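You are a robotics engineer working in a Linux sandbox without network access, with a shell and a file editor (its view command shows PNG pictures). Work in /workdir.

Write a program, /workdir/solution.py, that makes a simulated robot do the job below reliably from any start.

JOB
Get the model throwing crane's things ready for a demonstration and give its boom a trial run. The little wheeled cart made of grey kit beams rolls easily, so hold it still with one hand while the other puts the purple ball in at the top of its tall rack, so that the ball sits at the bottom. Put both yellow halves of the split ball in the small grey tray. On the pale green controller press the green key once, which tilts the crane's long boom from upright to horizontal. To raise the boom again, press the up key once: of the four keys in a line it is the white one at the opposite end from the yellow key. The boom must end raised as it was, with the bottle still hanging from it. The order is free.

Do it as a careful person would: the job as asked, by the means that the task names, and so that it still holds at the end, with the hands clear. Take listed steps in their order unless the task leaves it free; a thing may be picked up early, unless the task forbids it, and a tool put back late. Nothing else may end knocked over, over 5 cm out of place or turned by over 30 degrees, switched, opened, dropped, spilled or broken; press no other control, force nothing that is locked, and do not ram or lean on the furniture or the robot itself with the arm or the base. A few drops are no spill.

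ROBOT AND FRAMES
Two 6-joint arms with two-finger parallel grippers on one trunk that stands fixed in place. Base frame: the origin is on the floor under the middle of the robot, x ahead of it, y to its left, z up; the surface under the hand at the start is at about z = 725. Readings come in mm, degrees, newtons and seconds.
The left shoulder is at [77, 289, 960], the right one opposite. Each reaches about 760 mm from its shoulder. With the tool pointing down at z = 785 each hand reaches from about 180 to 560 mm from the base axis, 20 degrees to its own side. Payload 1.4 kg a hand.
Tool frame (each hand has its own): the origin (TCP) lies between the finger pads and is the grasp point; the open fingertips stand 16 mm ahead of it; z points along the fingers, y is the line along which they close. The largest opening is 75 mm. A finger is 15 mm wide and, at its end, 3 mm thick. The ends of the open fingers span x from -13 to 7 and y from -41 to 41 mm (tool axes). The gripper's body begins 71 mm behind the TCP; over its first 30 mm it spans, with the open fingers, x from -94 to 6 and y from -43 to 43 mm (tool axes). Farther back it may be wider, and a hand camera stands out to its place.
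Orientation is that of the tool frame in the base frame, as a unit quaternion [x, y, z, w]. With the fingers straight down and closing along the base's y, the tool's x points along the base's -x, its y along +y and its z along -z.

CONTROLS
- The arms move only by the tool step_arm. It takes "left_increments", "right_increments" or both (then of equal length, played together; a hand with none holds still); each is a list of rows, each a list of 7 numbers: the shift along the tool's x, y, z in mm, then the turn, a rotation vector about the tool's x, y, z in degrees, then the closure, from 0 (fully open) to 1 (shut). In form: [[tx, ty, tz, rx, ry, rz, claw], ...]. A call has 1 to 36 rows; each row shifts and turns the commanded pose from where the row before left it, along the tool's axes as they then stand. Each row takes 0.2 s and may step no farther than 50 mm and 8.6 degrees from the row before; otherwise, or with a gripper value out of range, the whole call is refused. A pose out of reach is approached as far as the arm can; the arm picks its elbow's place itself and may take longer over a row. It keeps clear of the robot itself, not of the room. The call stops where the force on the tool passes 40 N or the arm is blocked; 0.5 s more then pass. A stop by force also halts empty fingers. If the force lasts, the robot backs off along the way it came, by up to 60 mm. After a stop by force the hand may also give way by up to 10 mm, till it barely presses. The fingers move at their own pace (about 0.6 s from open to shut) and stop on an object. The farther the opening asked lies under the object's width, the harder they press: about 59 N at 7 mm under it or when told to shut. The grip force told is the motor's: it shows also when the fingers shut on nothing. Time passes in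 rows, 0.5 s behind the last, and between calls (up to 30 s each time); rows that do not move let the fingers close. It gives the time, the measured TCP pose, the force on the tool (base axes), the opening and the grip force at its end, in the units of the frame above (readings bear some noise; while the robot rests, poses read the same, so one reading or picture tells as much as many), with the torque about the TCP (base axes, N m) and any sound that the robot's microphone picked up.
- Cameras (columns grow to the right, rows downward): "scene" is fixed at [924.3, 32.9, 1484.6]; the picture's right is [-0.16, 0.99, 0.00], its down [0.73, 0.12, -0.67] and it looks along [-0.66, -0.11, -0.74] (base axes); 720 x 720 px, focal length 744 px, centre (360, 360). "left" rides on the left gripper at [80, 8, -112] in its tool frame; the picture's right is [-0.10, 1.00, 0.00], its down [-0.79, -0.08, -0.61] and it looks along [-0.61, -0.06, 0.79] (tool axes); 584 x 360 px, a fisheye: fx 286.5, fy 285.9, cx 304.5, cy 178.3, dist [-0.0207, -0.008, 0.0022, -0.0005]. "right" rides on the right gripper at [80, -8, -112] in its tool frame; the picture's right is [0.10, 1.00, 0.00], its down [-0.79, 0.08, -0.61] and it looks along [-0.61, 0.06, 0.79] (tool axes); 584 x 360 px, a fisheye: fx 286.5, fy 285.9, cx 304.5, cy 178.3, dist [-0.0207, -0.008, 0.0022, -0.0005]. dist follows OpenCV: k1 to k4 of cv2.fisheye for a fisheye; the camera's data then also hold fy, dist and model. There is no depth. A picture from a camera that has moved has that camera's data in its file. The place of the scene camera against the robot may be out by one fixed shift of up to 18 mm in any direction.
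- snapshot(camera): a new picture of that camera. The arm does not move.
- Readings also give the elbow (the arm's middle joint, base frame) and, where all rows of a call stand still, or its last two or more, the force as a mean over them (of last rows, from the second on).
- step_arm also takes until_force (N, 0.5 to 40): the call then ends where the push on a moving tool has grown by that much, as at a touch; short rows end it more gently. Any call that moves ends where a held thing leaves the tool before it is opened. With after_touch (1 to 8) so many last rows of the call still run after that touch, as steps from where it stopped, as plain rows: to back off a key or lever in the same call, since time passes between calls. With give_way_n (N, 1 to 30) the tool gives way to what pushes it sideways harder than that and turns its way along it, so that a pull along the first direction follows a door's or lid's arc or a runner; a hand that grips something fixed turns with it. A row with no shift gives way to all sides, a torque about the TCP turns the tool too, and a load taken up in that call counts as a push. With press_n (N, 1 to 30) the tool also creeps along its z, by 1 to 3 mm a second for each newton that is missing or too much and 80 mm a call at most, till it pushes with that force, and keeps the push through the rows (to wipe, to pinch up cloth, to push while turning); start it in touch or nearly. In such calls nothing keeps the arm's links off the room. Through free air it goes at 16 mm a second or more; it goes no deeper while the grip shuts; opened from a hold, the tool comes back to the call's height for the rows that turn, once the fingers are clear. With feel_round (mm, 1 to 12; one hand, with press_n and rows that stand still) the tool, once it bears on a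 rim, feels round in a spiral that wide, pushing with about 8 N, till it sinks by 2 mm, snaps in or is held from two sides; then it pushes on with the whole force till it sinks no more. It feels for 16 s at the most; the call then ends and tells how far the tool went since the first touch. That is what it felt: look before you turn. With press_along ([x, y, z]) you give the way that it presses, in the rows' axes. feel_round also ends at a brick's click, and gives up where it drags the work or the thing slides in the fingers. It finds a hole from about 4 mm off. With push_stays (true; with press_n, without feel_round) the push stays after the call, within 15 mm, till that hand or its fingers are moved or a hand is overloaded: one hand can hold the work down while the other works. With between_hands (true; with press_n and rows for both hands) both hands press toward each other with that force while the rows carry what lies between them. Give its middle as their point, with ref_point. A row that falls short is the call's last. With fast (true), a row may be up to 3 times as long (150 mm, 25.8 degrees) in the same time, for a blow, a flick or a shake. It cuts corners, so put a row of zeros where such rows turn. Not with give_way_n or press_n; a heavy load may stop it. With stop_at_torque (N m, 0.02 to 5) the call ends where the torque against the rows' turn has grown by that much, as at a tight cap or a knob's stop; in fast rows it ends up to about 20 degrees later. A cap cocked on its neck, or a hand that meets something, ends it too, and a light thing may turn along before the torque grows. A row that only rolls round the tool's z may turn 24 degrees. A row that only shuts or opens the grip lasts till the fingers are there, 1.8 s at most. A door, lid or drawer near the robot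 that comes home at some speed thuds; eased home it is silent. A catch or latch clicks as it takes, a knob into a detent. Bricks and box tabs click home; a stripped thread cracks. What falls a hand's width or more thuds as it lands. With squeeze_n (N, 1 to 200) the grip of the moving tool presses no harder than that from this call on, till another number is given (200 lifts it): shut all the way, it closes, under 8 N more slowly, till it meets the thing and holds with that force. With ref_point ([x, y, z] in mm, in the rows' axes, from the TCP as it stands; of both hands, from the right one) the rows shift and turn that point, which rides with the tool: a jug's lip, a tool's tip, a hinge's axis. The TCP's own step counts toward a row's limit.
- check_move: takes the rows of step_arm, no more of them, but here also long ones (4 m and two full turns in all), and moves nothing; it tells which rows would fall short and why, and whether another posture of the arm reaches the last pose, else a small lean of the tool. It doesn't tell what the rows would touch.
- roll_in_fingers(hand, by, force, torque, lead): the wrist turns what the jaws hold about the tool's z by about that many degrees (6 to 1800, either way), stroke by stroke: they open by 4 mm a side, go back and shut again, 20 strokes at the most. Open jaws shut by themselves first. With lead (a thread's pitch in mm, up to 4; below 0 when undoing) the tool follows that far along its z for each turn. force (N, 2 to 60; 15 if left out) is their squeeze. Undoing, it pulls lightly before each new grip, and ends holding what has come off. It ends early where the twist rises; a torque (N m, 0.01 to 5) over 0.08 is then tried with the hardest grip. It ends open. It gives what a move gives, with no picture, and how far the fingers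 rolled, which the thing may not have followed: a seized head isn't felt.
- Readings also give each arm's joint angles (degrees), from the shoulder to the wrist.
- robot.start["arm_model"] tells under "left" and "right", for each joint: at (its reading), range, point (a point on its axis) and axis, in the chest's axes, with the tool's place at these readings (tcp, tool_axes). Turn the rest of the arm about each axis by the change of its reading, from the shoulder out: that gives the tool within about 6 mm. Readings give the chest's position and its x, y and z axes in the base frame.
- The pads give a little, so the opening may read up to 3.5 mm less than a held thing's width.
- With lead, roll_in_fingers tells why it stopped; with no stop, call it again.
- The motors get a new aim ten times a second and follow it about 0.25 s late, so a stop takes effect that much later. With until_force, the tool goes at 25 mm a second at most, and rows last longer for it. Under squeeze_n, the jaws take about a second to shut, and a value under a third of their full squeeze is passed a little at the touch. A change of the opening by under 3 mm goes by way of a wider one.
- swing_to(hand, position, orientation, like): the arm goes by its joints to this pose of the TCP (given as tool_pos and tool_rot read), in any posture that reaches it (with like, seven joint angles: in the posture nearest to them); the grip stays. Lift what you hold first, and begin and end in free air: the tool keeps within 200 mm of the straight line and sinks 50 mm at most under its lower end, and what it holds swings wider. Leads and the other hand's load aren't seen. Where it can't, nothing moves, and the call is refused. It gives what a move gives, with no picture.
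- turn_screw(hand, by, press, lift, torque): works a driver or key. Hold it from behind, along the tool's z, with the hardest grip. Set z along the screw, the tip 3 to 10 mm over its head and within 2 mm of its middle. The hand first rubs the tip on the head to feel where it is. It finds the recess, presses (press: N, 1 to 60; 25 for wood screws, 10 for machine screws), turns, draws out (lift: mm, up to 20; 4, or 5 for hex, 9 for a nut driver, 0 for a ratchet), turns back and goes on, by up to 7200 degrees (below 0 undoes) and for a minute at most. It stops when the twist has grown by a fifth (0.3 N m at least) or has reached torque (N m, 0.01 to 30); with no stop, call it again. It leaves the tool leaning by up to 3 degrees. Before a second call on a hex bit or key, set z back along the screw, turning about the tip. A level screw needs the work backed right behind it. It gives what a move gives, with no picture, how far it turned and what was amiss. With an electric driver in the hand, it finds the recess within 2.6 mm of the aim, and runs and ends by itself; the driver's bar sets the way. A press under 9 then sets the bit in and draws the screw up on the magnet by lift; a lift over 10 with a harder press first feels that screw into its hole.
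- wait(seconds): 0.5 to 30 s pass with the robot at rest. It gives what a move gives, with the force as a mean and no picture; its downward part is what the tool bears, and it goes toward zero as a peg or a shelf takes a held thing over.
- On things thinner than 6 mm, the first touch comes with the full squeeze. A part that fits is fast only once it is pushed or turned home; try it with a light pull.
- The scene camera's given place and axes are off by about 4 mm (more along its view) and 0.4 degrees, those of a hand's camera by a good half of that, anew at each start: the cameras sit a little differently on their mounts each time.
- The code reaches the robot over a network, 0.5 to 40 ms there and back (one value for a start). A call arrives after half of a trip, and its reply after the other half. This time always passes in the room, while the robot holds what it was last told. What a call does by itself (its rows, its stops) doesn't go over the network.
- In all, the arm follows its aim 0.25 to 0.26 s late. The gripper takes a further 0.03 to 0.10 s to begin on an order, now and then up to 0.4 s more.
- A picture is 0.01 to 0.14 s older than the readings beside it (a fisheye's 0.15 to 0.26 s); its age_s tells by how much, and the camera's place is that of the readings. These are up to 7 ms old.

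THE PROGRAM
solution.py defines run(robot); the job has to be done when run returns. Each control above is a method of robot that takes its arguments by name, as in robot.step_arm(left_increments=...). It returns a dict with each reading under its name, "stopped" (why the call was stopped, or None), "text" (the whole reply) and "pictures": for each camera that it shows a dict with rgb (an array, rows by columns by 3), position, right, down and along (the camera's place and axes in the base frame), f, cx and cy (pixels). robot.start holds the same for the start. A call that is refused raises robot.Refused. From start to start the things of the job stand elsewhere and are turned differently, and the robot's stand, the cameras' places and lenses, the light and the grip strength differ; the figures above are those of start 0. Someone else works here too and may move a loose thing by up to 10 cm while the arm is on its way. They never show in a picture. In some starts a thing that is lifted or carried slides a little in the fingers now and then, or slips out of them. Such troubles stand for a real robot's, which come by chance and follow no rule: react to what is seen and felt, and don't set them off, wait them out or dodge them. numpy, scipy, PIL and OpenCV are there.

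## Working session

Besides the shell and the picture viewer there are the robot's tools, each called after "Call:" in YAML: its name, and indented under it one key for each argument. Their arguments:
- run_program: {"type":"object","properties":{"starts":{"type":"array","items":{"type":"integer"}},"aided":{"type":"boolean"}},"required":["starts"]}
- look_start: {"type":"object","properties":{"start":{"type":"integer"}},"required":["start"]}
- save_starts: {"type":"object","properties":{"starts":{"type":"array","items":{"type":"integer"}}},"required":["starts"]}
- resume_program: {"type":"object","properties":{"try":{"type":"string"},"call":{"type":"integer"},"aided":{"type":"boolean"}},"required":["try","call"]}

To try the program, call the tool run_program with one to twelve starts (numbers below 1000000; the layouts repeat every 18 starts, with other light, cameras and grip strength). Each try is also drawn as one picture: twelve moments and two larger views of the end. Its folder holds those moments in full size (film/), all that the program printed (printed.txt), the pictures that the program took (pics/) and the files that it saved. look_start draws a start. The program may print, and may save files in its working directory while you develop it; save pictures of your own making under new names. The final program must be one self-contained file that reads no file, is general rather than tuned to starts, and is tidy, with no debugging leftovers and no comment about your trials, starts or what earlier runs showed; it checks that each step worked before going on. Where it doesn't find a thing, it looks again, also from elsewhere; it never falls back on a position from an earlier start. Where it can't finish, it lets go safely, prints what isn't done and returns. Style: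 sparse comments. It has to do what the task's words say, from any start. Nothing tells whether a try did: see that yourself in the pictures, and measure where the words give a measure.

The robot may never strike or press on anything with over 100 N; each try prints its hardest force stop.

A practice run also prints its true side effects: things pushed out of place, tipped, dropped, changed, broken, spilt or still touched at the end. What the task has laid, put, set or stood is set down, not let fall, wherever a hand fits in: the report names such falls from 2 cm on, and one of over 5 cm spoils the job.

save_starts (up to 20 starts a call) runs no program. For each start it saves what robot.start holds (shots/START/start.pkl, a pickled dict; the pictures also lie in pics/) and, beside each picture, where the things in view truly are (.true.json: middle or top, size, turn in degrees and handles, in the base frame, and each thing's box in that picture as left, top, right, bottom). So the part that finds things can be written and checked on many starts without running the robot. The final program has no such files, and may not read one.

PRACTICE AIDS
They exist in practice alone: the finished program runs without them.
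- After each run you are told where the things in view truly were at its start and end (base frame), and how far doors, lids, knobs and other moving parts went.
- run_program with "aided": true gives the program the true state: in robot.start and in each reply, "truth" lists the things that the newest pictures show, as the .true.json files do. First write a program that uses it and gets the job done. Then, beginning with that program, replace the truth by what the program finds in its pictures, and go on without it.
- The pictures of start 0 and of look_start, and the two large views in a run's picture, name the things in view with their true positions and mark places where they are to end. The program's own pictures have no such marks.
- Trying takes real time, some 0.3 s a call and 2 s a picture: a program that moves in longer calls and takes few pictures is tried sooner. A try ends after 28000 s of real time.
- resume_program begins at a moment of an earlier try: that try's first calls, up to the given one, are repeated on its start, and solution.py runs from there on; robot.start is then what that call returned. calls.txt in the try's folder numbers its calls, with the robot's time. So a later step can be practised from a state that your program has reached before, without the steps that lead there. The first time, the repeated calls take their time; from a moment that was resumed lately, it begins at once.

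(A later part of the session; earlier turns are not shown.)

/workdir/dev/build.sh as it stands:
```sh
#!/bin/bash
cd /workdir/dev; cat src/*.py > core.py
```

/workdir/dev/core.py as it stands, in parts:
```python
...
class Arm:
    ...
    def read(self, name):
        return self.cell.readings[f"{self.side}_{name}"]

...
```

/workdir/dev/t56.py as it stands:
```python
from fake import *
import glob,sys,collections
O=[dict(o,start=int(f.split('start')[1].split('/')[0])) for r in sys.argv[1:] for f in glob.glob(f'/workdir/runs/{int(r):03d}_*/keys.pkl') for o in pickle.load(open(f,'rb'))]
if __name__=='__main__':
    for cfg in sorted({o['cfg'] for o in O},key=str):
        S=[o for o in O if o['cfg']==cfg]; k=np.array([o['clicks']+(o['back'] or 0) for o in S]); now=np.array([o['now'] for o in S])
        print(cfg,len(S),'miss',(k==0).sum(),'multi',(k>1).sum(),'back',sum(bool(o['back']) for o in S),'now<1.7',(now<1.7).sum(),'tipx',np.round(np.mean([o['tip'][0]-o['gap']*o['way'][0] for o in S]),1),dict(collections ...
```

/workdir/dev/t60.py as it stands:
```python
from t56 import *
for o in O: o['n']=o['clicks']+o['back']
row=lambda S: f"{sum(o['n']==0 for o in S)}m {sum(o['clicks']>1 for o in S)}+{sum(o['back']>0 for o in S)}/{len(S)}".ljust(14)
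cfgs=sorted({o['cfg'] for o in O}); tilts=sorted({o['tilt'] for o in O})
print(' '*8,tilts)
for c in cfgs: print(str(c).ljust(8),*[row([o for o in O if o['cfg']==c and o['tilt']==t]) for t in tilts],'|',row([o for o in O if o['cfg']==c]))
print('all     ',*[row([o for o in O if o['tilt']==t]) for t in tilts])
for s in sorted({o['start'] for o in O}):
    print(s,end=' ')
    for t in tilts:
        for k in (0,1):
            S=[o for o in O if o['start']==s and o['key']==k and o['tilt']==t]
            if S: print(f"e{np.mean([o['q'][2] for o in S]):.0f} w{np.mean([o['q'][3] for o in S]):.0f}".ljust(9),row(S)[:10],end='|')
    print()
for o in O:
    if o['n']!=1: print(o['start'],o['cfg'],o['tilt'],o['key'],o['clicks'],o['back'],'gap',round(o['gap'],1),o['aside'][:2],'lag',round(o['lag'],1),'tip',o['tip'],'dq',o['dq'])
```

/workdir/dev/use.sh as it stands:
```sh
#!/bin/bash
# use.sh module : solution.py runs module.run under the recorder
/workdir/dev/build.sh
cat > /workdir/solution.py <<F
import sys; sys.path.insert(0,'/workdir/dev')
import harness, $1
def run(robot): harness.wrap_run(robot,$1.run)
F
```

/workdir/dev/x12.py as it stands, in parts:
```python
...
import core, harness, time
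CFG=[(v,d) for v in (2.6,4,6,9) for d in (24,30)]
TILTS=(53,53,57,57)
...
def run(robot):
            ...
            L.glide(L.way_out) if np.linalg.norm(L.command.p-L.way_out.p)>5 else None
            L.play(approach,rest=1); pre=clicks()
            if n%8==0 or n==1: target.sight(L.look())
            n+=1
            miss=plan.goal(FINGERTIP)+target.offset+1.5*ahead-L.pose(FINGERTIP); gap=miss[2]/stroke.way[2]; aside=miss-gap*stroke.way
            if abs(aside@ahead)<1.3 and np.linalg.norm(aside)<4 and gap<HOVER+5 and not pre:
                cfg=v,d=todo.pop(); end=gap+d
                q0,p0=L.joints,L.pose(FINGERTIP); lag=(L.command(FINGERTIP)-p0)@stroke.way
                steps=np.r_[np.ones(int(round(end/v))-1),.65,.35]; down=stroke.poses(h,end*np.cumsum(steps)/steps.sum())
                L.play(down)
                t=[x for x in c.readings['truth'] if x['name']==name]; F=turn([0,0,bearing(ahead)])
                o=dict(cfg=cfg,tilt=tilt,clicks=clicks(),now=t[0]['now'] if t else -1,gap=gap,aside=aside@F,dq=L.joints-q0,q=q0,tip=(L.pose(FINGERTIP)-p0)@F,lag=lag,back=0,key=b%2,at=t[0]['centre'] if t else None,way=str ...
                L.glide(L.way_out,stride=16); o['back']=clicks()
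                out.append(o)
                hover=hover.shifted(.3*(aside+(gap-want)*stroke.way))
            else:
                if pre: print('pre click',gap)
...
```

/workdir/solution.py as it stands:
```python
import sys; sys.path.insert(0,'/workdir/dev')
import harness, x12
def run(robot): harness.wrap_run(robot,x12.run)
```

Call:
run_program:
  starts: [316,317,303,319,313,321]
  aided: true

```text
start 316: the program ran to its end; ended at 3110 s after 1169 calls; force stops 0; side effects: none; picture: runs/032_start316/film.png
truly, at the start (base frame, mm): ball cart middle [396.0, -152.0, 834.0], turned -114.0 degrees; plastic ball middle [543.0, -283.0, 751.0], turned -32.0 degrees; cart ball rack top [386.0, -153.0, 770.0], turned -114.0 degrees; half of a split ball middle [506.0, 163.0, 738.0], turned -144.0 degrees; grey scrap tray top [440.0, 96.0, 728.0], turned 138.0 degrees; half of a split ball middle [511.0, -62.0, 738.0], turned 69.0 degrees; level key middle [640.0, 30.0, 770.0], slid to -0.0 (shut 0.0, open 2.0); up key middle [652.0, 52.0, 770.0], slid to -0.0 (shut 0.0, open 2.0); ball gate middle [357.0, -138.0, 781.0], turned to 0.0 degrees (shut 0.0, open 95.0); cart lamp key middle [447.0, -175.0, 796.0], slid to -0.0 (shut 0.0, open 2.0); cart front wheel middle [309.0, -171.0, 736.0], turned to 0.0 degrees (shut 0.0, open 360.0); cart front wheel middle [353.0, -73.0, 736.0], turned to 0.0 degrees (shut 0.0, open 360.0); cart wheel middle [401.0, -227.0, 753.0], turned to 0.0 degrees (shut 0.0, open 360.0); scrap tray middle [440.0, 96.0, 742.0], turned 138.0 degrees; cart wheel middle [456.0, -105.0, 753.0], turned to 0.0 degrees (shut 0.0, open 360.0); angle sensor cable middle [586.0, 183.0, 810.0]
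truly, at the end (base frame, mm): ball cart middle [396.0, -152.0, 834.0], turned -114.0 degrees; plastic ball middle [543.0, -283.0, 751.0], turned -32.0 degrees; cart ball rack top [386.0, -153.0, 770.0], turned -114.0 degrees; half of a split ball middle [506.0, 163.0, 738.0], turned -144.0 degrees; grey scrap tray top [440.0, 96.0, 728.0], turned 138.0 degrees; half of a split ball middle [511.0, -62.0, 738.0], turned 69.0 degrees; level key middle [640.0, 30.0, 770.0], slid to -0.0 (shut 0.0, open 2.0); up key middle [652.0, 53.0, 770.0], slid to -0.0 (shut 0.0, open 2.0); controller power key middle [680.0, 37.0, 770.0], slid to -0.0 (shut 0.0, open 2.0); crane controller middle [643.0, 11.0, 747.0], turned -119.0 degrees; boom catch middle [773.0, 97.0, 787.0], turned to -0.0 degrees (shut 0.0, open 20.0); winch motor cable middle [627.0, 152.0, 744.0]; winch motor pinion middle [682.0, 169.0, 775.0], turned to -3.8 degrees (shut 0.0, open 360.0); catch motor cable middle [697.0, -72.0, 731.0]; angle sensor cable middle [585.0, 183.0, 810.0]; winch crank middle [738.0, 170.0, 773.0], turned to -2.5 degrees (shut 0.0, open 360.0)
truly, parts that move: level key slides from 0 (shut) to 2 (open) mm: -0 at the start, -0 to 2 on the way, -0 at the end; up key slides from 0 (shut) to 2 (open) mm: -0 at the start, -0 to 2 on the way, -0 at the end; ball gate turns from 0 (shut) to 95 (open) degrees: 0 at the start, 0 to 0 on the way, 0 at the end; cart lamp key slides from 0 (shut) to 2 (open) mm: -0 at the start, -0 to -0 on the way, -0 at the end; cart front wheel turns from 0 (shut) to 360 (open) degrees: 0 at the start, 0 to 0 on the way, 0 at the end; cart front wheel turns from 0 (shut) to 360 (open) degrees: 0 at the start, 0 to 0 on the way, 0 at the end; cart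 wheel turns from 0 (shut) to 360 (open) degrees: 0 at the start, 0 to 0 on the way, 0 at the end; cart wheel turns from 0 (shut) to 360 (open) degrees: 0 at the start, 0 to 0 on the way, 0 at the end
heard: click']
  !! 1164 None ['heard: click']
  !! 1167 None ['heard: click, click']
7 57 48 320 [ 31.7  63.   76.5 -19.4 109.9 -76.5]
320
real 3074

start 317: the program ran to its end; ended at 2989 s after 1134 calls; force stops 0; side effects: none; picture: runs/032_start317/film.png
truly, at the start (base frame, mm): ball cart middle [424.0, -144.0, 834.0], turned -105.0 degrees; plastic ball middle [608.0, -310.0, 751.0], turned 127.0 degrees; cart ball rack top [414.0, -147.0, 770.0], turned -105.0 degrees; half of a split ball middle [520.0, 147.0, 738.0], turned -126.0 degrees; grey scrap tray top [467.0, 43.0, 728.0], turned -135.0 degrees; half of a split ball middle [537.0, -71.0, 738.0], turned -135.0 degrees; level key middle [675.0, -6.0, 770.0], slid to -0.0 (shut 0.0, open 2.0); up key middle [687.0, 17.0, 770.0], slid to -0.0 (shut 0.0, open 2.0); ball gate middle [384.0, -136.0, 781.0], turned to 0.0 degrees (shut 0.0, open 95.0); scrap tray middle [467.0, 43.0, 742.0], turned -135.0 degrees; cart lamp key middle [479.0, -158.0, 796.0], slid to -0.0 (shut 0.0, open 2.0); cart front wheel middle [341.0, -177.0, 736.0], turned to 0.0 degrees (shut 0.0, open 360.0); cart front wheel middle [369.0, -74.0, 736.0], turned to 0.0 degrees (shut 0.0, open 360.0); cart wheel middle [441.0, -218.0, 753.0], turned to 0.0 degrees (shut 0.0, open 360.0); cart wheel middle [476.0, -88.0, 753.0], turned to 0.0 degrees (shut 0.0, open 360.0); angle sensor cable middle [621.0, 147.0, 810.0]
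truly, at the end (base frame, mm): ball cart middle [424.0, -144.0, 834.0], turned -105.0 degrees; plastic ball middle [608.0, -310.0, 751.0], turned 127.0 degrees; cart ball rack top [414.0, -147.0, 770.0], turned -105.0 degrees; half of a split ball middle [520.0, 147.0, 738.0], turned -126.0 degrees; grey scrap tray top [467.0, 43.0, 728.0], turned -135.0 degrees; half of a split ball middle [537.0, -71.0, 738.0], turned -135.0 degrees; level key middle [675.0, -5.0, 770.0], slid to -0.0 (shut 0.0, open 2.0); up key middle [688.0, 18.0, 770.0], slid to -0.0 (shut 0.0, open 2.0); controller power key middle [716.0, 2.0, 770.0], slid to -0.0 (shut 0.0, open 2.0); crane controller middle [679.0, -24.0, 747.0], turned -119.0 degrees; winch motor cable middle [662.0, 117.0, 744.0]; winch motor pinion middle [717.0, 133.0, 775.0], turned to -3.7 degrees (shut 0.0, open 360.0); boom catch middle [809.0, 62.0, 787.0], turned to -0.0 degrees (shut 0.0, open 20.0); angle sensor cable middle [622.0, 148.0, 810.0]; catch motor cable middle [733.0, -107.0, 731.0]; winch crank middle [773.0, 135.0, 773.0], turned to -2.4 degrees (shut 0.0, open 360.0)
truly, parts that move: level key slides from 0 (shut) to 2 (open) mm: -0 at the start, -0 to 2 on the way, -0 at the end; up key slides from 0 (shut) to 2 (open) mm: -0 at the start, -0 to 2 on the way, -0 at the end; ball gate turns from 0 (shut) to 95 (open) degrees: 0 at the start, 0 to 0 on the way, 0 at the end; cart lamp key slides from 0 (shut) to 2 (open) mm: -0 at the start, -0 to -0 on the way, -0 at the end; cart front wheel turns from 0 (shut) to 360 (open) degrees: 0 at the start, 0 to 0 on the way, 0 at the end; cart front wheel turns from 0 (shut) to 360 (open) degrees: 0 at the start, 0 to 0 on the way, 0 at the end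; cart wheel turns from 0 (shut) to 360 (open) degrees: 0 at the start, 0 to 0 on the way, 0 at the end; cart wheel turns from 0 (shut) to 360 (open) degrees: 0 at the start, 0 to 0 on the way, 0 at the end
None ['heard: click']
  !! 1129 None ['heard: click']
  !! 1132 None ['heard: click']
7 57 45 320 [ 32.6  74.4  51.8  -4.9 109.7 -76.3]
320
real 2923

start 303: the program ran to its end; ended at 2936 s after 1117 calls; force stops 0; side effects: none; picture: runs/032_start303/film.png
truly, at the start (base frame, mm): ball cart middle [362.0, -216.0, 834.0], turned -118.0 degrees; plastic ball middle [518.0, -301.0, 751.0], turned 158.0 degrees; cart ball rack top [352.0, -217.0, 770.0], turned -118.0 degrees; half of a split ball middle [498.0, 123.0, 738.0], turned 9.0 degrees; grey scrap tray top [445.0, -4.0, 728.0], turned -42.0 degrees; half of a split ball middle [502.0, -106.0, 738.0], turned -135.0 degrees; level key middle [640.0, -41.0, 770.0], slid to -0.0 (shut 0.0, open 2.0); up key middle [652.0, -18.0, 770.0], slid to -0.0 (shut 0.0, open 2.0); ball gate middle [325.0, -199.0, 781.0], turned to 0.0 degrees (shut 0.0, open 95.0); cart lamp key middle [412.0, -243.0, 796.0], slid to -0.0 (shut 0.0, open 2.0); cart wheel middle [362.0, -292.0, 753.0], turned to 0.0 degrees (shut 0.0, open 360.0); cart front wheel middle [274.0, -229.0, 736.0], turned to 0.0 degrees (shut 0.0, open 360.0); cart wheel middle [425.0, -174.0, 753.0], turned to 0.0 degrees (shut 0.0, open 360.0); cart front wheel middle [325.0, -135.0, 736.0], turned to 0.0 degrees (shut 0.0, open 360.0); scrap tray middle [445.0, -4.0, 742.0], turned -42.0 degrees; printer front flap middle [279.0, -527.0, 935.0], turned to -0.0 degrees (shut 0.0, open 88.0)
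truly, at the end (base frame, mm): ball cart middle [362.0, -216.0, 834.0], turned -118.0 degrees; plastic ball middle [518.0, -301.0, 751.0], turned 158.0 degrees; cart ball rack top [352.0, -217.0, 770.0], turned -118.0 degrees; half of a split ball middle [498.0, 123.0, 738.0], turned 9.0 degrees; grey scrap tray top [445.0, -4.0, 728.0], turned -42.0 degrees; half of a split ball middle [502.0, -106.0, 738.0], turned -135.0 degrees; level key middle [640.0, -41.0, 770.0], slid to -0.0 (shut 0.0, open 2.0); up key middle [652.0, -18.0, 770.0], slid to -0.0 (shut 0.0, open 2.0); controller power key middle [680.0, -33.0, 770.0], slid to -0.0 (shut 0.0, open 2.0); crane controller middle [643.0, -60.0, 747.0], turned -119.0 degrees; winch motor cable middle [627.0, 81.0, 744.0]; boom catch middle [773.0, 27.0, 787.0], turned to -0.0 degrees (shut 0.0, open 20.0); winch motor pinion middle [682.0, 98.0, 775.0], turned to -3.6 degrees (shut 0.0, open 360.0); catch motor cable middle [697.0, -143.0, 731.0]; angle sensor cable middle [585.0, 112.0, 810.0]; winch crank middle [738.0, 99.0, 773.0], turned to -2.4 degrees (shut 0.0, open 360.0)
truly, parts that move: level key slides from 0 (shut) to 2 (open) mm: -0 at the start, -0 to 2 on the way, -0 at the end; up key slides from 0 (shut) to 2 (open) mm: -0 at the start, -0 to 2 on the way, -0 at the end; ball gate turns from 0 (shut) to 95 (open) degrees: 0 at the start, 0 to 0 on the way, 0 at the end; cart lamp key slides from 0 (shut) to 2 (open) mm: -0 at the start, -0 to -0 on the way, -0 at the end; cart wheel turns from 0 (shut) to 360 (open) degrees: 0 at the start, 0 to 0 on the way, 0 at the end; cart front wheel turns from 0 (shut) to 360 (open) degrees: 0 at the start, 0 to 0 on the way, 0 at the end; cart wheel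 turns from 0 (shut) to 360 (open) degrees: 0 at the start, 0 to 0 on the way, 0 at the end; cart front wheel turns from 0 (shut) to 360 (open) degrees: 0 at the start, 0 to 0 on the way, 0 at the end
ght controller 0.77 [-0.7 -6.  19.8] [-5.9 -5.3  3.4]
  !! 1115 None ['heard: click']
7 57 41 320 [ 39.7  67.1  61.2  -6.4 115.5 -72.7]
320
real 2949

start 319: the program ran to its end; ended at 2955 s after 1122 calls; force stops 0; side effects: none; picture: runs/032_start319/film.png
truly, at the start (base frame, mm): ball cart middle [405.0, -168.0, 834.0], turned -134.0 degrees; plastic ball middle [530.0, -233.0, 751.0], turned 87.0 degrees; cart ball rack top [395.0, -167.0, 770.0], turned -134.0 degrees; half of a split ball middle [504.0, 199.0, 738.0], turned 152.0 degrees; grey scrap tray top [437.0, 91.0, 728.0], turned 164.0 degrees; half of a split ball middle [502.0, -35.0, 738.0], turned -135.0 degrees; level key middle [640.0, 30.0, 770.0], slid to -0.0 (shut 0.0, open 2.0); up key middle [652.0, 52.0, 770.0], slid to -0.0 (shut 0.0, open 2.0); ball gate middle [374.0, -142.0, 781.0], turned to 0.0 degrees (shut 0.0, open 95.0); scrap tray middle [437.0, 91.0, 742.0], turned 164.0 degrees; cart lamp key middle [446.0, -208.0, 796.0], slid to -0.0 (shut 0.0, open 2.0); cart front wheel middle [317.0, -157.0, 736.0], turned to 0.0 degrees (shut 0.0, open 360.0); cart wheel middle [384.0, -241.0, 753.0], turned to 0.0 degrees (shut 0.0, open 360.0); printer front flap middle [279.0, -456.0, 935.0], turned to -0.0 degrees (shut 0.0, open 88.0); cart front wheel middle [391.0, -80.0, 736.0], turned to 0.0 degrees (shut 0.0, open 360.0); cart wheel middle [477.0, -145.0, 753.0], turned to 0.0 degrees (shut 0.0, open 360.0)
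truly, at the end (base frame, mm): ball cart middle [405.0, -168.0, 834.0], turned -134.0 degrees; plastic ball middle [530.0, -233.0, 751.0], turned 87.0 degrees; cart ball rack top [395.0, -167.0, 770.0], turned -134.0 degrees; half of a split ball middle [504.0, 199.0, 738.0], turned 152.0 degrees; grey scrap tray top [437.0, 91.0, 728.0], turned 164.0 degrees; half of a split ball middle [502.0, -35.0, 738.0], turned -135.0 degrees; level key middle [642.0, 31.0, 770.0], slid to -0.0 (shut 0.0, open 2.0); up key middle [654.0, 54.0, 770.0], slid to -0.0 (shut 0.0, open 2.0); controller power key middle [682.0, 38.0, 770.0], slid to -0.0 (shut 0.0, open 2.0); arm key middle [628.0, 8.0, 770.0], slid to -0.0 (shut 0.0, open 2.0); crane controller middle [645.0, 13.0, 747.0], turned -120.0 degrees; throw key middle [615.0, -15.0, 770.0], slid to -0.0 (shut 0.0, open 2.0); boom catch middle [773.0, 97.0, 787.0], turned to -0.0 degrees (shut 0.0, open 20.0); winch motor pinion middle [682.0, 169.0, 775.0], turned to -3.3 degrees (shut 0.0, open 360.0); winch motor cable middle [627.0, 153.0, 744.0]; winch crank middle [738.0, 170.0, 773.0], turned to -2.2 degrees (shut 0.0, open 360.0)
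truly, parts that move: level key slides from 0 (shut) to 2 (open) mm: -0 at the start, -0 to 2 on the way, -0 at the end; up key slides from 0 (shut) to 2 (open) mm: -0 at the start, -0 to 2 on the way, -0 at the end; ball gate turns from 0 (shut) to 95 (open) degrees: 0 at the start, 0 to 0 on the way, 0 at the end; cart lamp key slides from 0 (shut) to 2 (open) mm: -0 at the start, -0 to -0 on the way, -0 at the end; cart front wheel turns from 0 (shut) to 360 (open) degrees: 0 at the start, 0 to 0 on the way, 0 at the end; cart wheel turns from 0 (shut) to 360 (open) degrees: 0 at the start, 0 to 0 on the way, 0 at the end; printer front flap turns from 0 (shut) to 88 (open) degrees: -0 at the start, -0 to -0 on the way, -0 at the end; cart front wheel turns from 0 (shut) to 360 (open) degrees: 0 at the start, 0 to 0 on the way, 0 at the end
ght controller 0.67 [-1.  -6.2  7.4] [ 2.  -1.9 -2. ]
  !! 1120 None ['heard: click']
7 57 41 320 [ 31.8  62.1  75.8 -17.5 109.5 -76.1]
320
real 2926

start 313: the program ran to its end; ended at 2972 s after 1137 calls; force stops 0; side effects: none; picture: runs/032_start313/film.png
truly, at the start (base frame, mm): ball cart middle [341.0, -168.0, 834.0], turned -122.0 degrees; plastic ball middle [519.0, -266.0, 751.0], turned 3.0 degrees; cart ball rack top [330.0, -168.0, 770.0], turned -122.0 degrees; half of a split ball middle [515.0, 120.0, 738.0], turned -113.0 degrees; grey scrap tray top [404.0, 61.0, 728.0], turned -21.0 degrees; half of a split ball middle [488.0, -107.0, 738.0], turned 11.0 degrees; level key middle [604.0, -6.0, 770.0], slid to -0.0 (shut 0.0, open 2.0); up key middle [617.0, 17.0, 770.0], slid to -0.0 (shut 0.0, open 2.0); ball gate middle [304.0, -149.0, 781.0], turned to 0.0 degrees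 (shut 0.0, open 95.0); cart lamp key middle [388.0, -198.0, 796.0], slid to -0.0 (shut 0.0, open 2.0); scrap tray middle [404.0, 61.0, 742.0], turned -21.0 degrees; cart wheel middle [335.0, -244.0, 753.0], turned to 0.0 degrees (shut 0.0, open 360.0); cart front wheel middle [252.0, -175.0, 736.0], turned to 0.0 degrees (shut 0.0, open 360.0); cart wheel middle [406.0, -130.0, 753.0], turned to 0.0 degrees (shut 0.0, open 360.0); cart front wheel middle [309.0, -85.0, 736.0], turned to 0.0 degrees (shut 0.0, open 360.0); angle sensor cable middle [551.0, 147.0, 810.0]
truly, at the end (base frame, mm): ball cart middle [341.0, -168.0, 834.0], turned -122.0 degrees; plastic ball middle [519.0, -266.0, 751.0], turned 3.0 degrees; cart ball rack top [330.0, -168.0, 770.0], turned -122.0 degrees; half of a split ball middle [515.0, 120.0, 738.0], turned -113.0 degrees; grey scrap tray top [404.0, 61.0, 728.0], turned -21.0 degrees; half of a split ball middle [488.0, -107.0, 738.0], turned 11.0 degrees; level key middle [604.0, -5.0, 770.0], slid to -0.0 (shut 0.0, open 2.0); up key middle [617.0, 18.0, 770.0], slid to -0.0 (shut 0.0, open 2.0); controller power key middle [645.0, 2.0, 770.0], slid to -0.0 (shut 0.0, open 2.0); arm key middle [591.0, -29.0, 770.0], slid to -0.0 (shut 0.0, open 2.0); crane controller middle [608.0, -24.0, 747.0], turned -119.0 degrees; throw key middle [579.0, -52.0, 770.0], slid to -0.0 (shut 0.0, open 2.0); boom catch middle [738.0, 62.0, 787.0], turned to -0.0 degrees (shut 0.0, open 20.0); winch motor cable middle [591.0, 117.0, 744.0]; winch motor pinion middle [647.0, 133.0, 775.0], turned to -3.4 degrees (shut 0.0, open 360.0); catch motor cable middle [662.0, -107.0, 731.0]
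truly, parts that move: level key slides from 0 (shut) to 2 (open) mm: -0 at the start, -0 to 2 on the way, -0 at the end; up key slides from 0 (shut) to 2 (open) mm: -0 at the start, -0 to 2 on the way, -0 at the end; ball gate turns from 0 (shut) to 95 (open) degrees: 0 at the start, 0 to 0 on the way, 0 at the end; cart lamp key slides from 0 (shut) to 2 (open) mm: -0 at the start, -0 to -0 on the way, -0 at the end; cart wheel turns from 0 (shut) to 360 (open) degrees: 0 at the start, 0 to 0 on the way, 0 at the end; cart front wheel turns from 0 (shut) to 360 (open) degrees: 0 at the start, 0 to 0 on the way, 0 at the end; cart wheel turns from 0 (shut) to 360 (open) degrees: 0 at the start, 0 to 0 on the way, 0 at the end; cart front wheel turns from 0 (shut) to 360 (open) degrees: 0 at the start, 0 to 0 on the way, 0 at the end
5.3] [-2.5 -4.2 -1.4]
  !! 1132 None ['heard: click']
  !! 1135 None ['heard: click']
7 57 42 320 [ 38.6  58.7  79.4 -15.6 115.4 -71.3]
320
real 3046

start 321: the program ran to its end; ended at 3139 s after 1190 calls; force stops 0; side effects: none; picture: runs/032_start321/film.png
truly, at the start (base frame, mm): ball cart middle [362.0, -216.0, 834.0], turned -118.0 degrees; plastic ball middle [518.0, -301.0, 751.0], turned 158.0 degrees; cart ball rack top [352.0, -217.0, 770.0], turned -118.0 degrees; half of a split ball middle [498.0, 123.0, 738.0], turned 9.0 degrees; grey scrap tray top [445.0, -4.0, 728.0], turned -42.0 degrees; half of a split ball middle [502.0, -106.0, 738.0], turned -135.0 degrees; level key middle [640.0, -41.0, 770.0], slid to -0.0 (shut 0.0, open 2.0); up key middle [652.0, -18.0, 770.0], slid to -0.0 (shut 0.0, open 2.0); ball gate middle [325.0, -199.0, 781.0], turned to 0.0 degrees (shut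 0.0, open 95.0); cart lamp key middle [412.0, -243.0, 796.0], slid to -0.0 (shut 0.0, open 2.0); cart wheel middle [425.0, -174.0, 753.0], turned to 0.0 degrees (shut 0.0, open 360.0); cart wheel middle [362.0, -292.0, 753.0], turned to 0.0 degrees (shut 0.0, open 360.0); cart front wheel middle [325.0, -135.0, 736.0], turned to 0.0 degrees (shut 0.0, open 360.0); cart front wheel middle [274.0, -229.0, 736.0], turned to 0.0 degrees (shut 0.0, open 360.0); scrap tray middle [445.0, -4.0, 742.0], turned -42.0 degrees; angle sensor cable middle [586.0, 112.0, 810.0]
truly, at the end (base frame, mm): ball cart middle [362.0, -216.0, 834.0], turned -118.0 degrees; plastic ball middle [518.0, -301.0, 751.0], turned 158.0 degrees; cart ball rack top [352.0, -217.0, 770.0], turned -118.0 degrees; half of a split ball middle [498.0, 123.0, 738.0], turned 9.0 degrees; grey scrap tray top [445.0, -4.0, 728.0], turned -42.0 degrees; half of a split ball middle [502.0, -106.0, 738.0], turned -135.0 degrees; level key middle [640.0, -41.0, 770.0], slid to -0.0 (shut 0.0, open 2.0); up key middle [652.0, -18.0, 770.0], slid to -0.0 (shut 0.0, open 2.0); controller power key middle [680.0, -33.0, 770.0], slid to -0.0 (shut 0.0, open 2.0); arm key middle [626.0, -64.0, 770.0], slid to -0.0 (shut 0.0, open 2.0); crane controller middle [643.0, -60.0, 747.0], turned -119.0 degrees; throw key middle [614.0, -87.0, 770.0], slid to -0.0 (shut 0.0, open 2.0); boom catch middle [773.0, 27.0, 787.0], turned to -0.0 degrees (shut 0.0, open 20.0); winch motor cable middle [627.0, 81.0, 744.0]; winch motor pinion middle [682.0, 98.0, 775.0], turned to -3.3 degrees (shut 0.0, open 360.0); catch motor cable middle [697.0, -143.0, 731.0]
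truly, parts that move: level key slides from 0 (shut) to 2 (open) mm: -0 at the start, -0 to 2 on the way, -0 at the end; up key slides from 0 (shut) to 2 (open) mm: -0 at the start, -0 to 2 on the way, -0 at the end; ball gate turns from 0 (shut) to 95 (open) degrees: 0 at the start, 0 to 0 on the way, 0 at the end; cart lamp key slides from 0 (shut) to 2 (open) mm: -0 at the start, -0 to -0 on the way, -0 at the end; cart wheel turns from 0 (shut) to 360 (open) degrees: 0 at the start, 0 to 0 on the way, 0 at the end; cart wheel turns from 0 (shut) to 360 (open) degrees: 0 at the start, 0 to 0 on the way, 0 at the end; cart front wheel turns from 0 (shut) to 360 (open) degrees: 0 at the start, 0 to 0 on the way, 0 at the end; cart front wheel turns from 0 (shut) to 360 (open) degrees: 0 at the start, 0 to 0 on the way, 0 at the end
None ['heard: click']
  !! 1183 None ['heard: click']
  !! 1188 None ['heard: click']
7 57 46 320 [ 39.7  67.3  60.5  -5.7 115.3 -73.5]
320
real 3166
```

```bash
cd /workdir/dev; python3 t60.py 32 | head -18; python3 - <<'F'
import sys; sys.argv=['',32]
from t56 import *
for v in (2.6,4,6,9):
    S=[o for o in O if o['cfg'][0]==v]; print(v,len(S),sum(o['clicks']>1 for o in S),sum(o['back']>0 for o in S),sum(o['clicks']==0 for o in S),sum(o['now']<1.7 for o in S))
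F
```

```text
         [53, 57]
(2.6, 24) 0m 4+0/120     0m 0+0/120     | 0m 4+0/240    
(2.6, 30) 0m 2+1/120     0m 2+0/120     | 0m 4+1/240    
(4, 24)  0m 0+0/120     0m 6+0/120     | 0m 6+0/240    
(4, 30)  0m 3+0/120     0m 5+0/120     | 0m 8+0/240    
(6, 24)  0m 4+0/120     0m 4+0/120     | 0m 8+0/240    
(6, 30)  0m 6+0/120     0m 5+0/120     | 0m 11+0/240   
(9, 24)  0m 11+0/120    0m 13+0/120    | 0m 24+0/240   
(9, 30)  0m 16+0/120    0m 18+0/120    | 0m 34+0/240   
all      0m 46+1/960    0m 53+0/960   
303 e66 w-4   0m 6+0/80 |e56 w4    0m 4+0/80 |e68 w-9   0m 7+0/80 |e62 w-5   0m 6+0/80 |
313 e87 w-16  0m 1+0/80 |e80 w-10  0m 1+0/80 |e88 w-22  0m 1+0/80 |e80 w-14  0m 5+0/80 |
316 e84 w-18  0m 3+0/80 |e75 w-11  0m 4+0/80 |e85 w-24  0m 2+0/80 |e78 w-19  0m 3+0/80 |
317 e61 w-5   0m 3+0/80 |e53 w0    0m 3+0/80 |e63 w-11  0m 5+0/80 |e52 w-3   0m 5+0/80 |
319 e82 w-15  0m 0+0/80 |e74 w-10  0m 7+0/80 |e85 w-23  0m 2+0/80 |e77 w-17  0m 4+0/80 |
321 e66 w-4   0m 8+1/80 |e55 w5    0m 6+0/80 |e70 w-11  0m 7+0/80 |e62 w-5   0m 6+0/80 |
319 (9, 30) 53 1 2 0 gap 8.6 [-0.1  1.1] lag 10.8 tip [-2.6  1.8 -9.4] dq [ 0.1  1.   0.5 -1.   0.6 -0.4]
319 (9, 24) 53 1 2 0 gap 12.0 [-0.1  0.6] lag 12.8 tip [ -4.6   3.  -12.2] dq [ 0.1  1.   0.3  0.   0.4 -0.2]
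2.6 480 8 1 0 1
4 480 14 0 0 4
6 480 19 0 0 2
9 480 58 0 0 4Exception ignored on flushing sys.stdout:
BrokenPipeError: [Errno 32] Broken pipe
```

```bash
cd /workdir/dev; python3 - <<'F'
s=open('x12.py').read()
s=s.replace("CFG=[(v,d) for v in (2.6,4,6,9) for d in (24,30)]","CFG=[(v,24) for v in (.9,1.3,1.8)]").replace("REPS=5","REPS=11")
s=s.replace("steps=np.r_[np.ones(int(round(end/v))-1),.65,.35]","steps=np.ones(min(36,int(end/v)))")
open('x13.py','w').write(s)
F
python3 -m py_compile x13.py; ./use.sh x13
```

```text
(no output)
```

Call:
run_program:
  starts: [322,323,303,307,312]
  aided: true

```text
start 322: the program ran to its end; ended at 3581 s after 1022 calls; force stops 0; side effects: none; picture: runs/033_start322/film.png
truly, at the start (base frame, mm): ball cart middle [389.0, -108.0, 834.0], turned -105.0 degrees; plastic ball middle [547.0, -298.0, 751.0], turned 109.0 degrees; cart ball rack top [379.0, -112.0, 770.0], turned -105.0 degrees; half of a split ball middle [532.0, 178.0, 738.0], turned 44.0 degrees; grey scrap tray top [431.0, 78.0, 728.0], turned -135.0 degrees; half of a split ball middle [502.0, -35.0, 738.0], turned -135.0 degrees; level key middle [640.0, 30.0, 770.0], slid to -0.0 (shut 0.0, open 2.0); up key middle [652.0, 52.0, 770.0], slid to -0.0 (shut 0.0, open 2.0); cart lamp key middle [443.0, -123.0, 796.0], slid to -0.0 (shut 0.0, open 2.0); ball gate middle [348.0, -101.0, 781.0], turned to 0.0 degrees (shut 0.0, open 95.0); cart wheel middle [406.0, -182.0, 753.0], turned to 0.0 degrees (shut 0.0, open 360.0); cart front wheel middle [306.0, -142.0, 736.0], turned to 0.0 degrees (shut 0.0, open 360.0); scrap tray middle [431.0, 78.0, 742.0], turned -135.0 degrees; cart front wheel middle [334.0, -38.0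, 736.0], turned to 0.0 degrees (shut 0.0, open 360.0); printer front flap middle [279.0, -456.0, 935.0], turned to -0.0 degrees (shut 0.0, open 88.0); cart wheel middle [440.0, -53.0, 753.0], turned to 0.0 degrees (shut 0.0, open 360.0)
truly, at the end (base frame, mm): ball cart middle [389.0, -108.0, 834.0], turned -105.0 degrees; plastic ball middle [547.0, -298.0, 751.0], turned 109.0 degrees; cart ball rack top [379.0, -112.0, 770.0], turned -105.0 degrees; half of a split ball middle [532.0, 178.0, 738.0], turned 44.0 degrees; grey scrap tray top [431.0, 78.0, 728.0], turned -135.0 degrees; half of a split ball middle [502.0, -35.0, 738.0], turned -135.0 degrees; level key middle [640.0, 30.0, 770.0], slid to -0.0 (shut 0.0, open 2.0); up key middle [652.0, 53.0, 770.0], slid to -0.0 (shut 0.0, open 2.0); controller power key middle [680.0, 38.0, 770.0], slid to -0.0 (shut 0.0, open 2.0); arm key middle [627.0, 7.0, 770.0], slid to -0.0 (shut 0.0, open 2.0); crane controller middle [643.0, 11.0, 747.0], turned -119.0 degrees; throw key middle [614.0, -16.0, 770.0], slid to -0.0 (shut 0.0, open 2.0); winch motor cable middle [627.0, 152.0, 744.0]; boom catch middle [773.0, 97.0, 787.0], turned to -0.0 degrees (shut 0.0, open 20.0); winch motor pinion middle [682.0, 169.0, 775.0], turned to -3.3 degrees (shut 0.0, open 360.0); catch motor cable middle [697.0, -72.0, 731.0]
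truly, parts that move: level key slides from 0 (shut) to 2 (open) mm: -0 at the start, -0 to 2 on the way, -0 at the end; up key slides from 0 (shut) to 2 (open) mm: -0 at the start, -0 to 2 on the way, -0 at the end; cart lamp key slides from 0 (shut) to 2 (open) mm: -0 at the start, -0 to -0 on the way, -0 at the end; ball gate turns from 0 (shut) to 95 (open) degrees: 0 at the start, 0 to 0 on the way, 0 at the end; cart wheel turns from 0 (shut) to 360 (open) degrees: 0 at the start, 0 to 0 on the way, 0 at the end; cart front wheel turns from 0 (shut) to 360 (open) degrees: 0 at the start, 0 to 0 on the way, 0 at the end; cart front wheel turns from 0 (shut) to 360 (open) degrees: 0 at the start, 0 to 0 on the way, 0 at the end; printer front flap turns from 0 (shut) to 88 (open) degrees: -0 at the start, -0 to -0 on the way, -0 at the end
None ['heard: click']
  !! 1017 None ['heard: click']
  !! 1020 None ['heard: click']
7 57 37 264 [ 32.7  61.9  76.6 -17.1 111.9 -76.3]
264
real 3460

start 323: the program ran to its end; ended at 3670 s after 1051 calls; force stops 0; side effects: none; picture: runs/033_start323/film.png
truly, at the start (base frame, mm): ball cart middle [389.0, -108.0, 834.0], turned -105.0 degrees; plastic ball middle [586.0, -237.0, 751.0], turned 22.0 degrees; cart ball rack top [379.0, -112.0, 770.0], turned -105.0 degrees; half of a split ball middle [503.0, 182.0, 738.0], turned 85.0 degrees; grey scrap tray top [431.0, 78.0, 728.0], turned -135.0 degrees; half of a split ball middle [502.0, -35.0, 738.0], turned -135.0 degrees; level key middle [640.0, 30.0, 770.0], slid to -0.0 (shut 0.0, open 2.0); up key middle [652.0, 52.0, 770.0], slid to -0.0 (shut 0.0, open 2.0); ball gate middle [348.0, -101.0, 781.0], turned to 0.0 degrees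 (shut 0.0, open 95.0); cart lamp key middle [443.0, -123.0, 796.0], slid to -0.0 (shut 0.0, open 2.0); cart front wheel middle [306.0, -142.0, 736.0], turned to 0.0 degrees (shut 0.0, open 360.0); cart wheel middle [406.0, -182.0, 753.0], turned to 0.0 degrees (shut 0.0, open 360.0); cart front wheel middle [334.0, -38.0, 736.0], turned to 0.0 degrees (shut 0.0, open 360.0); scrap tray middle [431.0, 78.0, 742.0], turned -135.0 degrees; cart wheel middle [440.0, -53.0, 753.0], turned to 0.0 degrees (shut 0.0, open 360.0); printer front flap middle [280.0, -456.0, 935.0], turned to -0.0 degrees (shut 0.0, open 88.0)
truly, at the end (base frame, mm): ball cart middle [389.0, -108.0, 834.0], turned -105.0 degrees; plastic ball middle [586.0, -237.0, 751.0], turned 22.0 degrees; cart ball rack top [379.0, -112.0, 770.0], turned -105.0 degrees; half of a split ball middle [503.0, 182.0, 738.0], turned 85.0 degrees; grey scrap tray top [431.0, 78.0, 728.0], turned -135.0 degrees; half of a split ball middle [502.0, -35.0, 738.0], turned -135.0 degrees; level key middle [640.0, 30.0, 770.0], slid to -0.0 (shut 0.0, open 2.0); up key middle [652.0, 53.0, 770.0], slid to -0.0 (shut 0.0, open 2.0); controller power key middle [680.0, 37.0, 770.0], slid to -0.0 (shut 0.0, open 2.0); arm key middle [626.0, 6.0, 770.0], slid to -0.0 (shut 0.0, open 2.0); crane controller middle [643.0, 11.0, 747.0], turned -119.0 degrees; throw key middle [614.0, -16.0, 770.0], slid to -0.0 (shut 0.0, open 2.0); winch motor cable middle [627.0, 152.0, 744.0]; winch motor pinion middle [682.0, 169.0, 775.0], turned to -3.6 degrees (shut 0.0, open 360.0); boom catch middle [773.0, 97.0, 787.0], turned to -0.0 degrees (shut 0.0, open 20.0); catch motor cable middle [697.0, -72.0, 731.0]
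truly, parts that move: level key slides from 0 (shut) to 2 (open) mm: -0 at the start, -0 to 2 on the way, -0 at the end; up key slides from 0 (shut) to 2 (open) mm: -0 at the start, -0 to 2 on the way, -0 at the end; ball gate turns from 0 (shut) to 95 (open) degrees: 0 at the start, 0 to 0 on the way, 0 at the end; cart lamp key slides from 0 (shut) to 2 (open) mm: -0 at the start, -0 to -0 on the way, -0 at the end; cart front wheel turns from 0 (shut) to 360 (open) degrees: 0 at the start, 0 to 0 on the way, 0 at the end; cart wheel turns from 0 (shut) to 360 (open) degrees: 0 at the start, 0 to 0 on the way, 0 at the end; cart front wheel turns from 0 (shut) to 360 (open) degrees: 0 at the start, 0 to 0 on the way, 0 at the end; cart wheel turns from 0 (shut) to 360 (open) degrees: 0 at the start, 0 to 0 on the way, 0 at the end
None ['heard: click']
  !! 1046 None ['heard: click']
  !! 1049 None ['heard: click']
7 57 39 264 [ 30.1  65.7  76.2 -21.7 106.2 -78.3]
264
real 3716

start 303: the program ran to its end; ended at 3677 s after 1049 calls; force stops 0; side effects: none; picture: runs/033_start303/film.png
truly, at the start (base frame, mm): ball cart middle [362.0, -216.0, 834.0], turned -118.0 degrees; plastic ball middle [518.0, -301.0, 751.0], turned 158.0 degrees; cart ball rack top [352.0, -217.0, 770.0], turned -118.0 degrees; half of a split ball middle [498.0, 123.0, 738.0], turned 9.0 degrees; grey scrap tray top [445.0, -4.0, 728.0], turned -42.0 degrees; half of a split ball middle [502.0, -106.0, 738.0], turned -135.0 degrees; level key middle [640.0, -41.0, 770.0], slid to -0.0 (shut 0.0, open 2.0); up key middle [652.0, -18.0, 770.0], slid to -0.0 (shut 0.0, open 2.0); ball gate middle [325.0, -199.0, 781.0], turned to 0.0 degrees (shut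 0.0, open 95.0); cart lamp key middle [412.0, -243.0, 796.0], slid to -0.0 (shut 0.0, open 2.0); cart wheel middle [362.0, -292.0, 753.0], turned to 0.0 degrees (shut 0.0, open 360.0); cart front wheel middle [274.0, -229.0, 736.0], turned to 0.0 degrees (shut 0.0, open 360.0); cart wheel middle [425.0, -174.0, 753.0], turned to 0.0 degrees (shut 0.0, open 360.0); cart front wheel middle [325.0, -135.0, 736.0], turned to 0.0 degrees (shut 0.0, open 360.0); scrap tray middle [445.0, -4.0, 742.0], turned -42.0 degrees; printer front flap middle [279.0, -527.0, 935.0], turned to -0.0 degrees (shut 0.0, open 88.0)
truly, at the end (base frame, mm): ball cart middle [362.0, -216.0, 834.0], turned -118.0 degrees; plastic ball middle [518.0, -301.0, 751.0], turned 158.0 degrees; cart ball rack top [352.0, -217.0, 770.0], turned -118.0 degrees; half of a split ball middle [498.0, 123.0, 738.0], turned 9.0 degrees; grey scrap tray top [445.0, -4.0, 728.0], turned -42.0 degrees; half of a split ball middle [502.0, -106.0, 738.0], turned -135.0 degrees; level key middle [640.0, -41.0, 770.0], slid to -0.0 (shut 0.0, open 2.0); up key middle [652.0, -18.0, 770.0], slid to -0.0 (shut 0.0, open 2.0); controller power key middle [680.0, -33.0, 770.0], slid to -0.0 (shut 0.0, open 2.0); crane controller middle [643.0, -59.0, 747.0], turned -119.0 degrees; winch motor cable middle [627.0, 81.0, 744.0]; winch motor pinion middle [682.0, 98.0, 775.0], turned to -3.5 degrees (shut 0.0, open 360.0); boom catch middle [773.0, 27.0, 787.0], turned to -0.0 degrees (shut 0.0, open 20.0); catch motor cable middle [697.0, -142.0, 731.0]; angle sensor cable middle [586.0, 112.0, 810.0]; winch crank middle [738.0, 99.0, 773.0], turned to -2.3 degrees (shut 0.0, open 360.0)
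truly, parts that move: level key slides from 0 (shut) to 2 (open) mm: -0 at the start, -0 to 2 on the way, -0 at the end; up key slides from 0 (shut) to 2 (open) mm: -0 at the start, -0 to 2 on the way, -0 at the end; ball gate turns from 0 (shut) to 95 (open) degrees: 0 at the start, 0 to 0 on the way, 0 at the end; cart lamp key slides from 0 (shut) to 2 (open) mm: -0 at the start, -0 to -0 on the way, -0 at the end; cart wheel turns from 0 (shut) to 360 (open) degrees: 0 at the start, 0 to 0 on the way, 0 at the end; cart front wheel turns from 0 (shut) to 360 (open) degrees: 0 at the start, 0 to 0 on the way, 0 at the end; cart wheel turns from 0 (shut) to 360 (open) degrees: 0 at the start, 0 to 0 on the way, 0 at the end; cart front wheel turns from 0 (shut) to 360 (open) degrees: 0 at the start, 0 to 0 on the way, 0 at the end
None ['heard: click']
  !! 1044 None ['heard: click']
  !! 1047 None ['heard: click']
7 57 45 264 [ 39.6  65.8  65.5 -10.9 114.4 -74. ]
264
real 3721

start 307: the program ran to its end; ended at 3631 s after 1029 calls; force stops 0; side effects: none; picture: runs/033_start307/film.png
truly, at the start (base frame, mm): ball cart middle [424.0, -144.0, 834.0], turned -105.0 degrees; plastic ball middle [589.0, -303.0, 751.0], turned 25.0 degrees; cart ball rack top [414.0, -147.0, 770.0], turned -105.0 degrees; half of a split ball middle [550.0, 150.0, 738.0], turned 45.0 degrees; grey scrap tray top [483.0, 53.0, 728.0], turned -69.0 degrees; half of a split ball middle [551.0, -88.0, 738.0], turned 39.0 degrees; level key middle [675.0, -6.0, 770.0], slid to -0.0 (shut 0.0, open 2.0); up key middle [687.0, 17.0, 770.0], slid to -0.0 (shut 0.0, open 2.0); ball gate middle [384.0, -136.0, 781.0], turned to 0.0 degrees (shut 0.0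, open 95.0); cart front wheel middle [341.0, -177.0, 736.0], turned to 0.0 degrees (shut 0.0, open 360.0); scrap tray middle [483.0, 53.0, 742.0], turned -69.0 degrees; cart lamp key middle [479.0, -158.0, 796.0], slid to -0.0 (shut 0.0, open 2.0); cart front wheel middle [369.0, -74.0, 736.0], turned to 0.0 degrees (shut 0.0, open 360.0); cart wheel middle [441.0, -218.0, 753.0], turned to 0.0 degrees (shut 0.0, open 360.0); printer front flap middle [315.0, -491.0, 935.0], turned to -0.0 degrees (shut 0.0, open 88.0); cart wheel middle [476.0, -88.0, 753.0], turned to 0.0 degrees (shut 0.0, open 360.0)
truly, at the end (base frame, mm): ball cart middle [424.0, -144.0, 834.0], turned -105.0 degrees; plastic ball middle [589.0, -303.0, 751.0], turned 25.0 degrees; cart ball rack top [414.0, -147.0, 770.0], turned -105.0 degrees; half of a split ball middle [550.0, 150.0, 738.0], turned 45.0 degrees; grey scrap tray top [483.0, 53.0, 728.0], turned -69.0 degrees; half of a split ball middle [551.0, -88.0, 738.0], turned 39.0 degrees; level key middle [675.0, -5.0, 770.0], slid to -0.0 (shut 0.0, open 2.0); up key middle [688.0, 17.0, 770.0], slid to -0.0 (shut 0.0, open 2.0); controller power key middle [716.0, 2.0, 770.0], slid to -0.0 (shut 0.0, open 2.0); crane controller middle [678.0, -24.0, 747.0], turned -119.0 degrees; winch motor cable middle [662.0, 117.0, 744.0]; winch motor pinion middle [717.0, 133.0, 775.0], turned to -3.3 degrees (shut 0.0, open 360.0); boom catch middle [809.0, 62.0, 787.0], turned to -0.0 degrees (shut 0.0, open 20.0); catch motor cable middle [733.0, -107.0, 731.0]; angle sensor cable middle [621.0, 148.0, 810.0]; winch crank middle [773.0, 135.0, 773.0], turned to -2.2 degrees (shut 0.0, open 360.0)
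truly, parts that move: level key slides from 0 (shut) to 2 (open) mm: -0 at the start, -0 to 2 on the way, -0 at the end; up key slides from 0 (shut) to 2 (open) mm: -0 at the start, -0 to 2 on the way, -0 at the end; ball gate turns from 0 (shut) to 95 (open) degrees: 0 at the start, 0 to 0 on the way, 0 at the end; cart front wheel turns from 0 (shut) to 360 (open) degrees: 0 at the start, 0 to 0 on the way, 0 at the end; cart lamp key slides from 0 (shut) to 2 (open) mm: -0 at the start, -0 to -0 on the way, -0 at the end; cart front wheel turns from 0 (shut) to 360 (open) degrees: 0 at the start, 0 to 0 on the way, 0 at the end; cart wheel turns from 0 (shut) to 360 (open) degrees: 0 at the start, 0 to 0 on the way, 0 at the end; printer front flap turns from 0 (shut) to 88 (open) degrees: -0 at the start, -0 to -0 on the way, -0 at the end
None ['heard: click']
  !! 1024 None ['heard: click']
  !! 1027 None ['heard: click']
7 57 39 264 [ 33.3  70.6  55.   -3.7 108.6 -75.6]
264
real 3607

start 312: the program ran to its end; ended at 3787 s after 1082 calls; force stops 0; side effects: none; picture: runs/033_start312/film.png
truly, at the start (base frame, mm): ball cart middle [389.0, -38.0, 834.0], turned -105.0 degrees; plastic ball middle [532.0, -138.0, 751.0], turned -172.0 degrees; cart ball rack top [379.0, -41.0, 770.0], turned -105.0 degrees; half of a split ball middle [534.0, 231.0, 738.0], turned -139.0 degrees; grey scrap tray top [434.0, 171.0, 728.0], turned 41.0 degrees; half of a split ball middle [502.0, 35.0, 738.0], turned -135.0 degrees; level key middle [639.0, 100.0, 770.0], slid to -0.0 (shut 0.0, open 2.0); up key middle [652.0, 123.0, 770.0], slid to -0.0 (shut 0.0, open 2.0); ball gate middle [348.0, -30.0, 781.0], turned to 0.0 degrees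 (shut 0.0, open 95.0); cart lamp key middle [443.0, -52.0, 796.0], slid to -0.0 (shut 0.0, open 2.0); cart wheel middle [406.0, -112.0, 753.0], turned to 0.0 degrees (shut 0.0, open 360.0); cart front wheel middle [306.0, -71.0, 736.0], turned to 0.0 degrees (shut 0.0, open 360.0); cart front wheel middle [334.0, 33.0, 736.0], turned to 0.0 degrees (shut 0.0, open 360.0); cart wheel middle [440.0, 18.0, 753.0], turned to 0.0 degrees (shut 0.0, open 360.0); printer front flap middle [280.0, -385.0, 935.0], turned to -0.0 degrees (shut 0.0, open 88.0); scrap tray middle [434.0, 171.0, 742.0], turned 41.0 degrees
truly, at the end (base frame, mm): ball cart middle [389.0, -38.0, 834.0], turned -105.0 degrees; plastic ball middle [532.0, -138.0, 751.0], turned -172.0 degrees; cart ball rack top [379.0, -41.0, 770.0], turned -105.0 degrees; half of a split ball middle [534.0, 231.0, 738.0], turned -139.0 degrees; grey scrap tray top [434.0, 171.0, 728.0], turned 41.0 degrees; half of a split ball middle [502.0, 35.0, 738.0], turned -135.0 degrees; level key middle [639.0, 101.0, 770.0], slid to -0.0 (shut 0.0, open 2.0); up key middle [652.0, 123.0, 770.0], slid to -0.0 (shut 0.0, open 2.0); controller power key middle [680.0, 108.0, 770.0], slid to -0.0 (shut 0.0, open 2.0); arm key middle [626.0, 77.0, 770.0], slid to -0.0 (shut 0.0, open 2.0); crane controller middle [643.0, 82.0, 747.0], turned -119.0 degrees; throw key middle [614.0, 54.0, 770.0], slid to -0.0 (shut 0.0, open 2.0); boom catch middle [773.0, 168.0, 787.0], turned to -0.0 degrees (shut 0.0, open 20.0); winch motor cable middle [627.0, 223.0, 744.0]; winch motor pinion middle [682.0, 240.0, 775.0], turned to -3.6 degrees (shut 0.0, open 360.0); catch motor cable middle [697.0, -1.0, 731.0]
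truly, parts that move: level key slides from 0 (shut) to 2 (open) mm: -0 at the start, -0 to 2 on the way, -0 at the end; up key slides from 0 (shut) to 2 (open) mm: -0 at the start, -0 to 2 on the way, -0 at the end; ball gate turns from 0 (shut) to 95 (open) degrees: 0 at the start, 0 to 0 on the way, 0 at the end; cart lamp key slides from 0 (shut) to 2 (open) mm: -0 at the start, -0 to -0 on the way, -0 at the end; cart wheel turns from 0 (shut) to 360 (open) degrees: 0 at the start, 0 to 0 on the way, 0 at the end; cart front wheel turns from 0 (shut) to 360 (open) degrees: 0 at the start, 0 to 0 on the way, 0 at the end; cart front wheel turns from 0 (shut) to 360 (open) degrees: 0 at the start, 0 to 0 on the way, 0 at the end; cart wheel turns from 0 (shut) to 360 (open) degrees: 0 at the start, 0 to 0 on the way, 0 at the end
 sight controller 0.71 [6.9 1.5 9.3] [-1.2 -3.2  2.8]
  !! 1080 None ['heard: click']
7 57 41 264 [ 26.3  55.8  90.3 -27.4 107.3 -80.1]
264
real 3785
```

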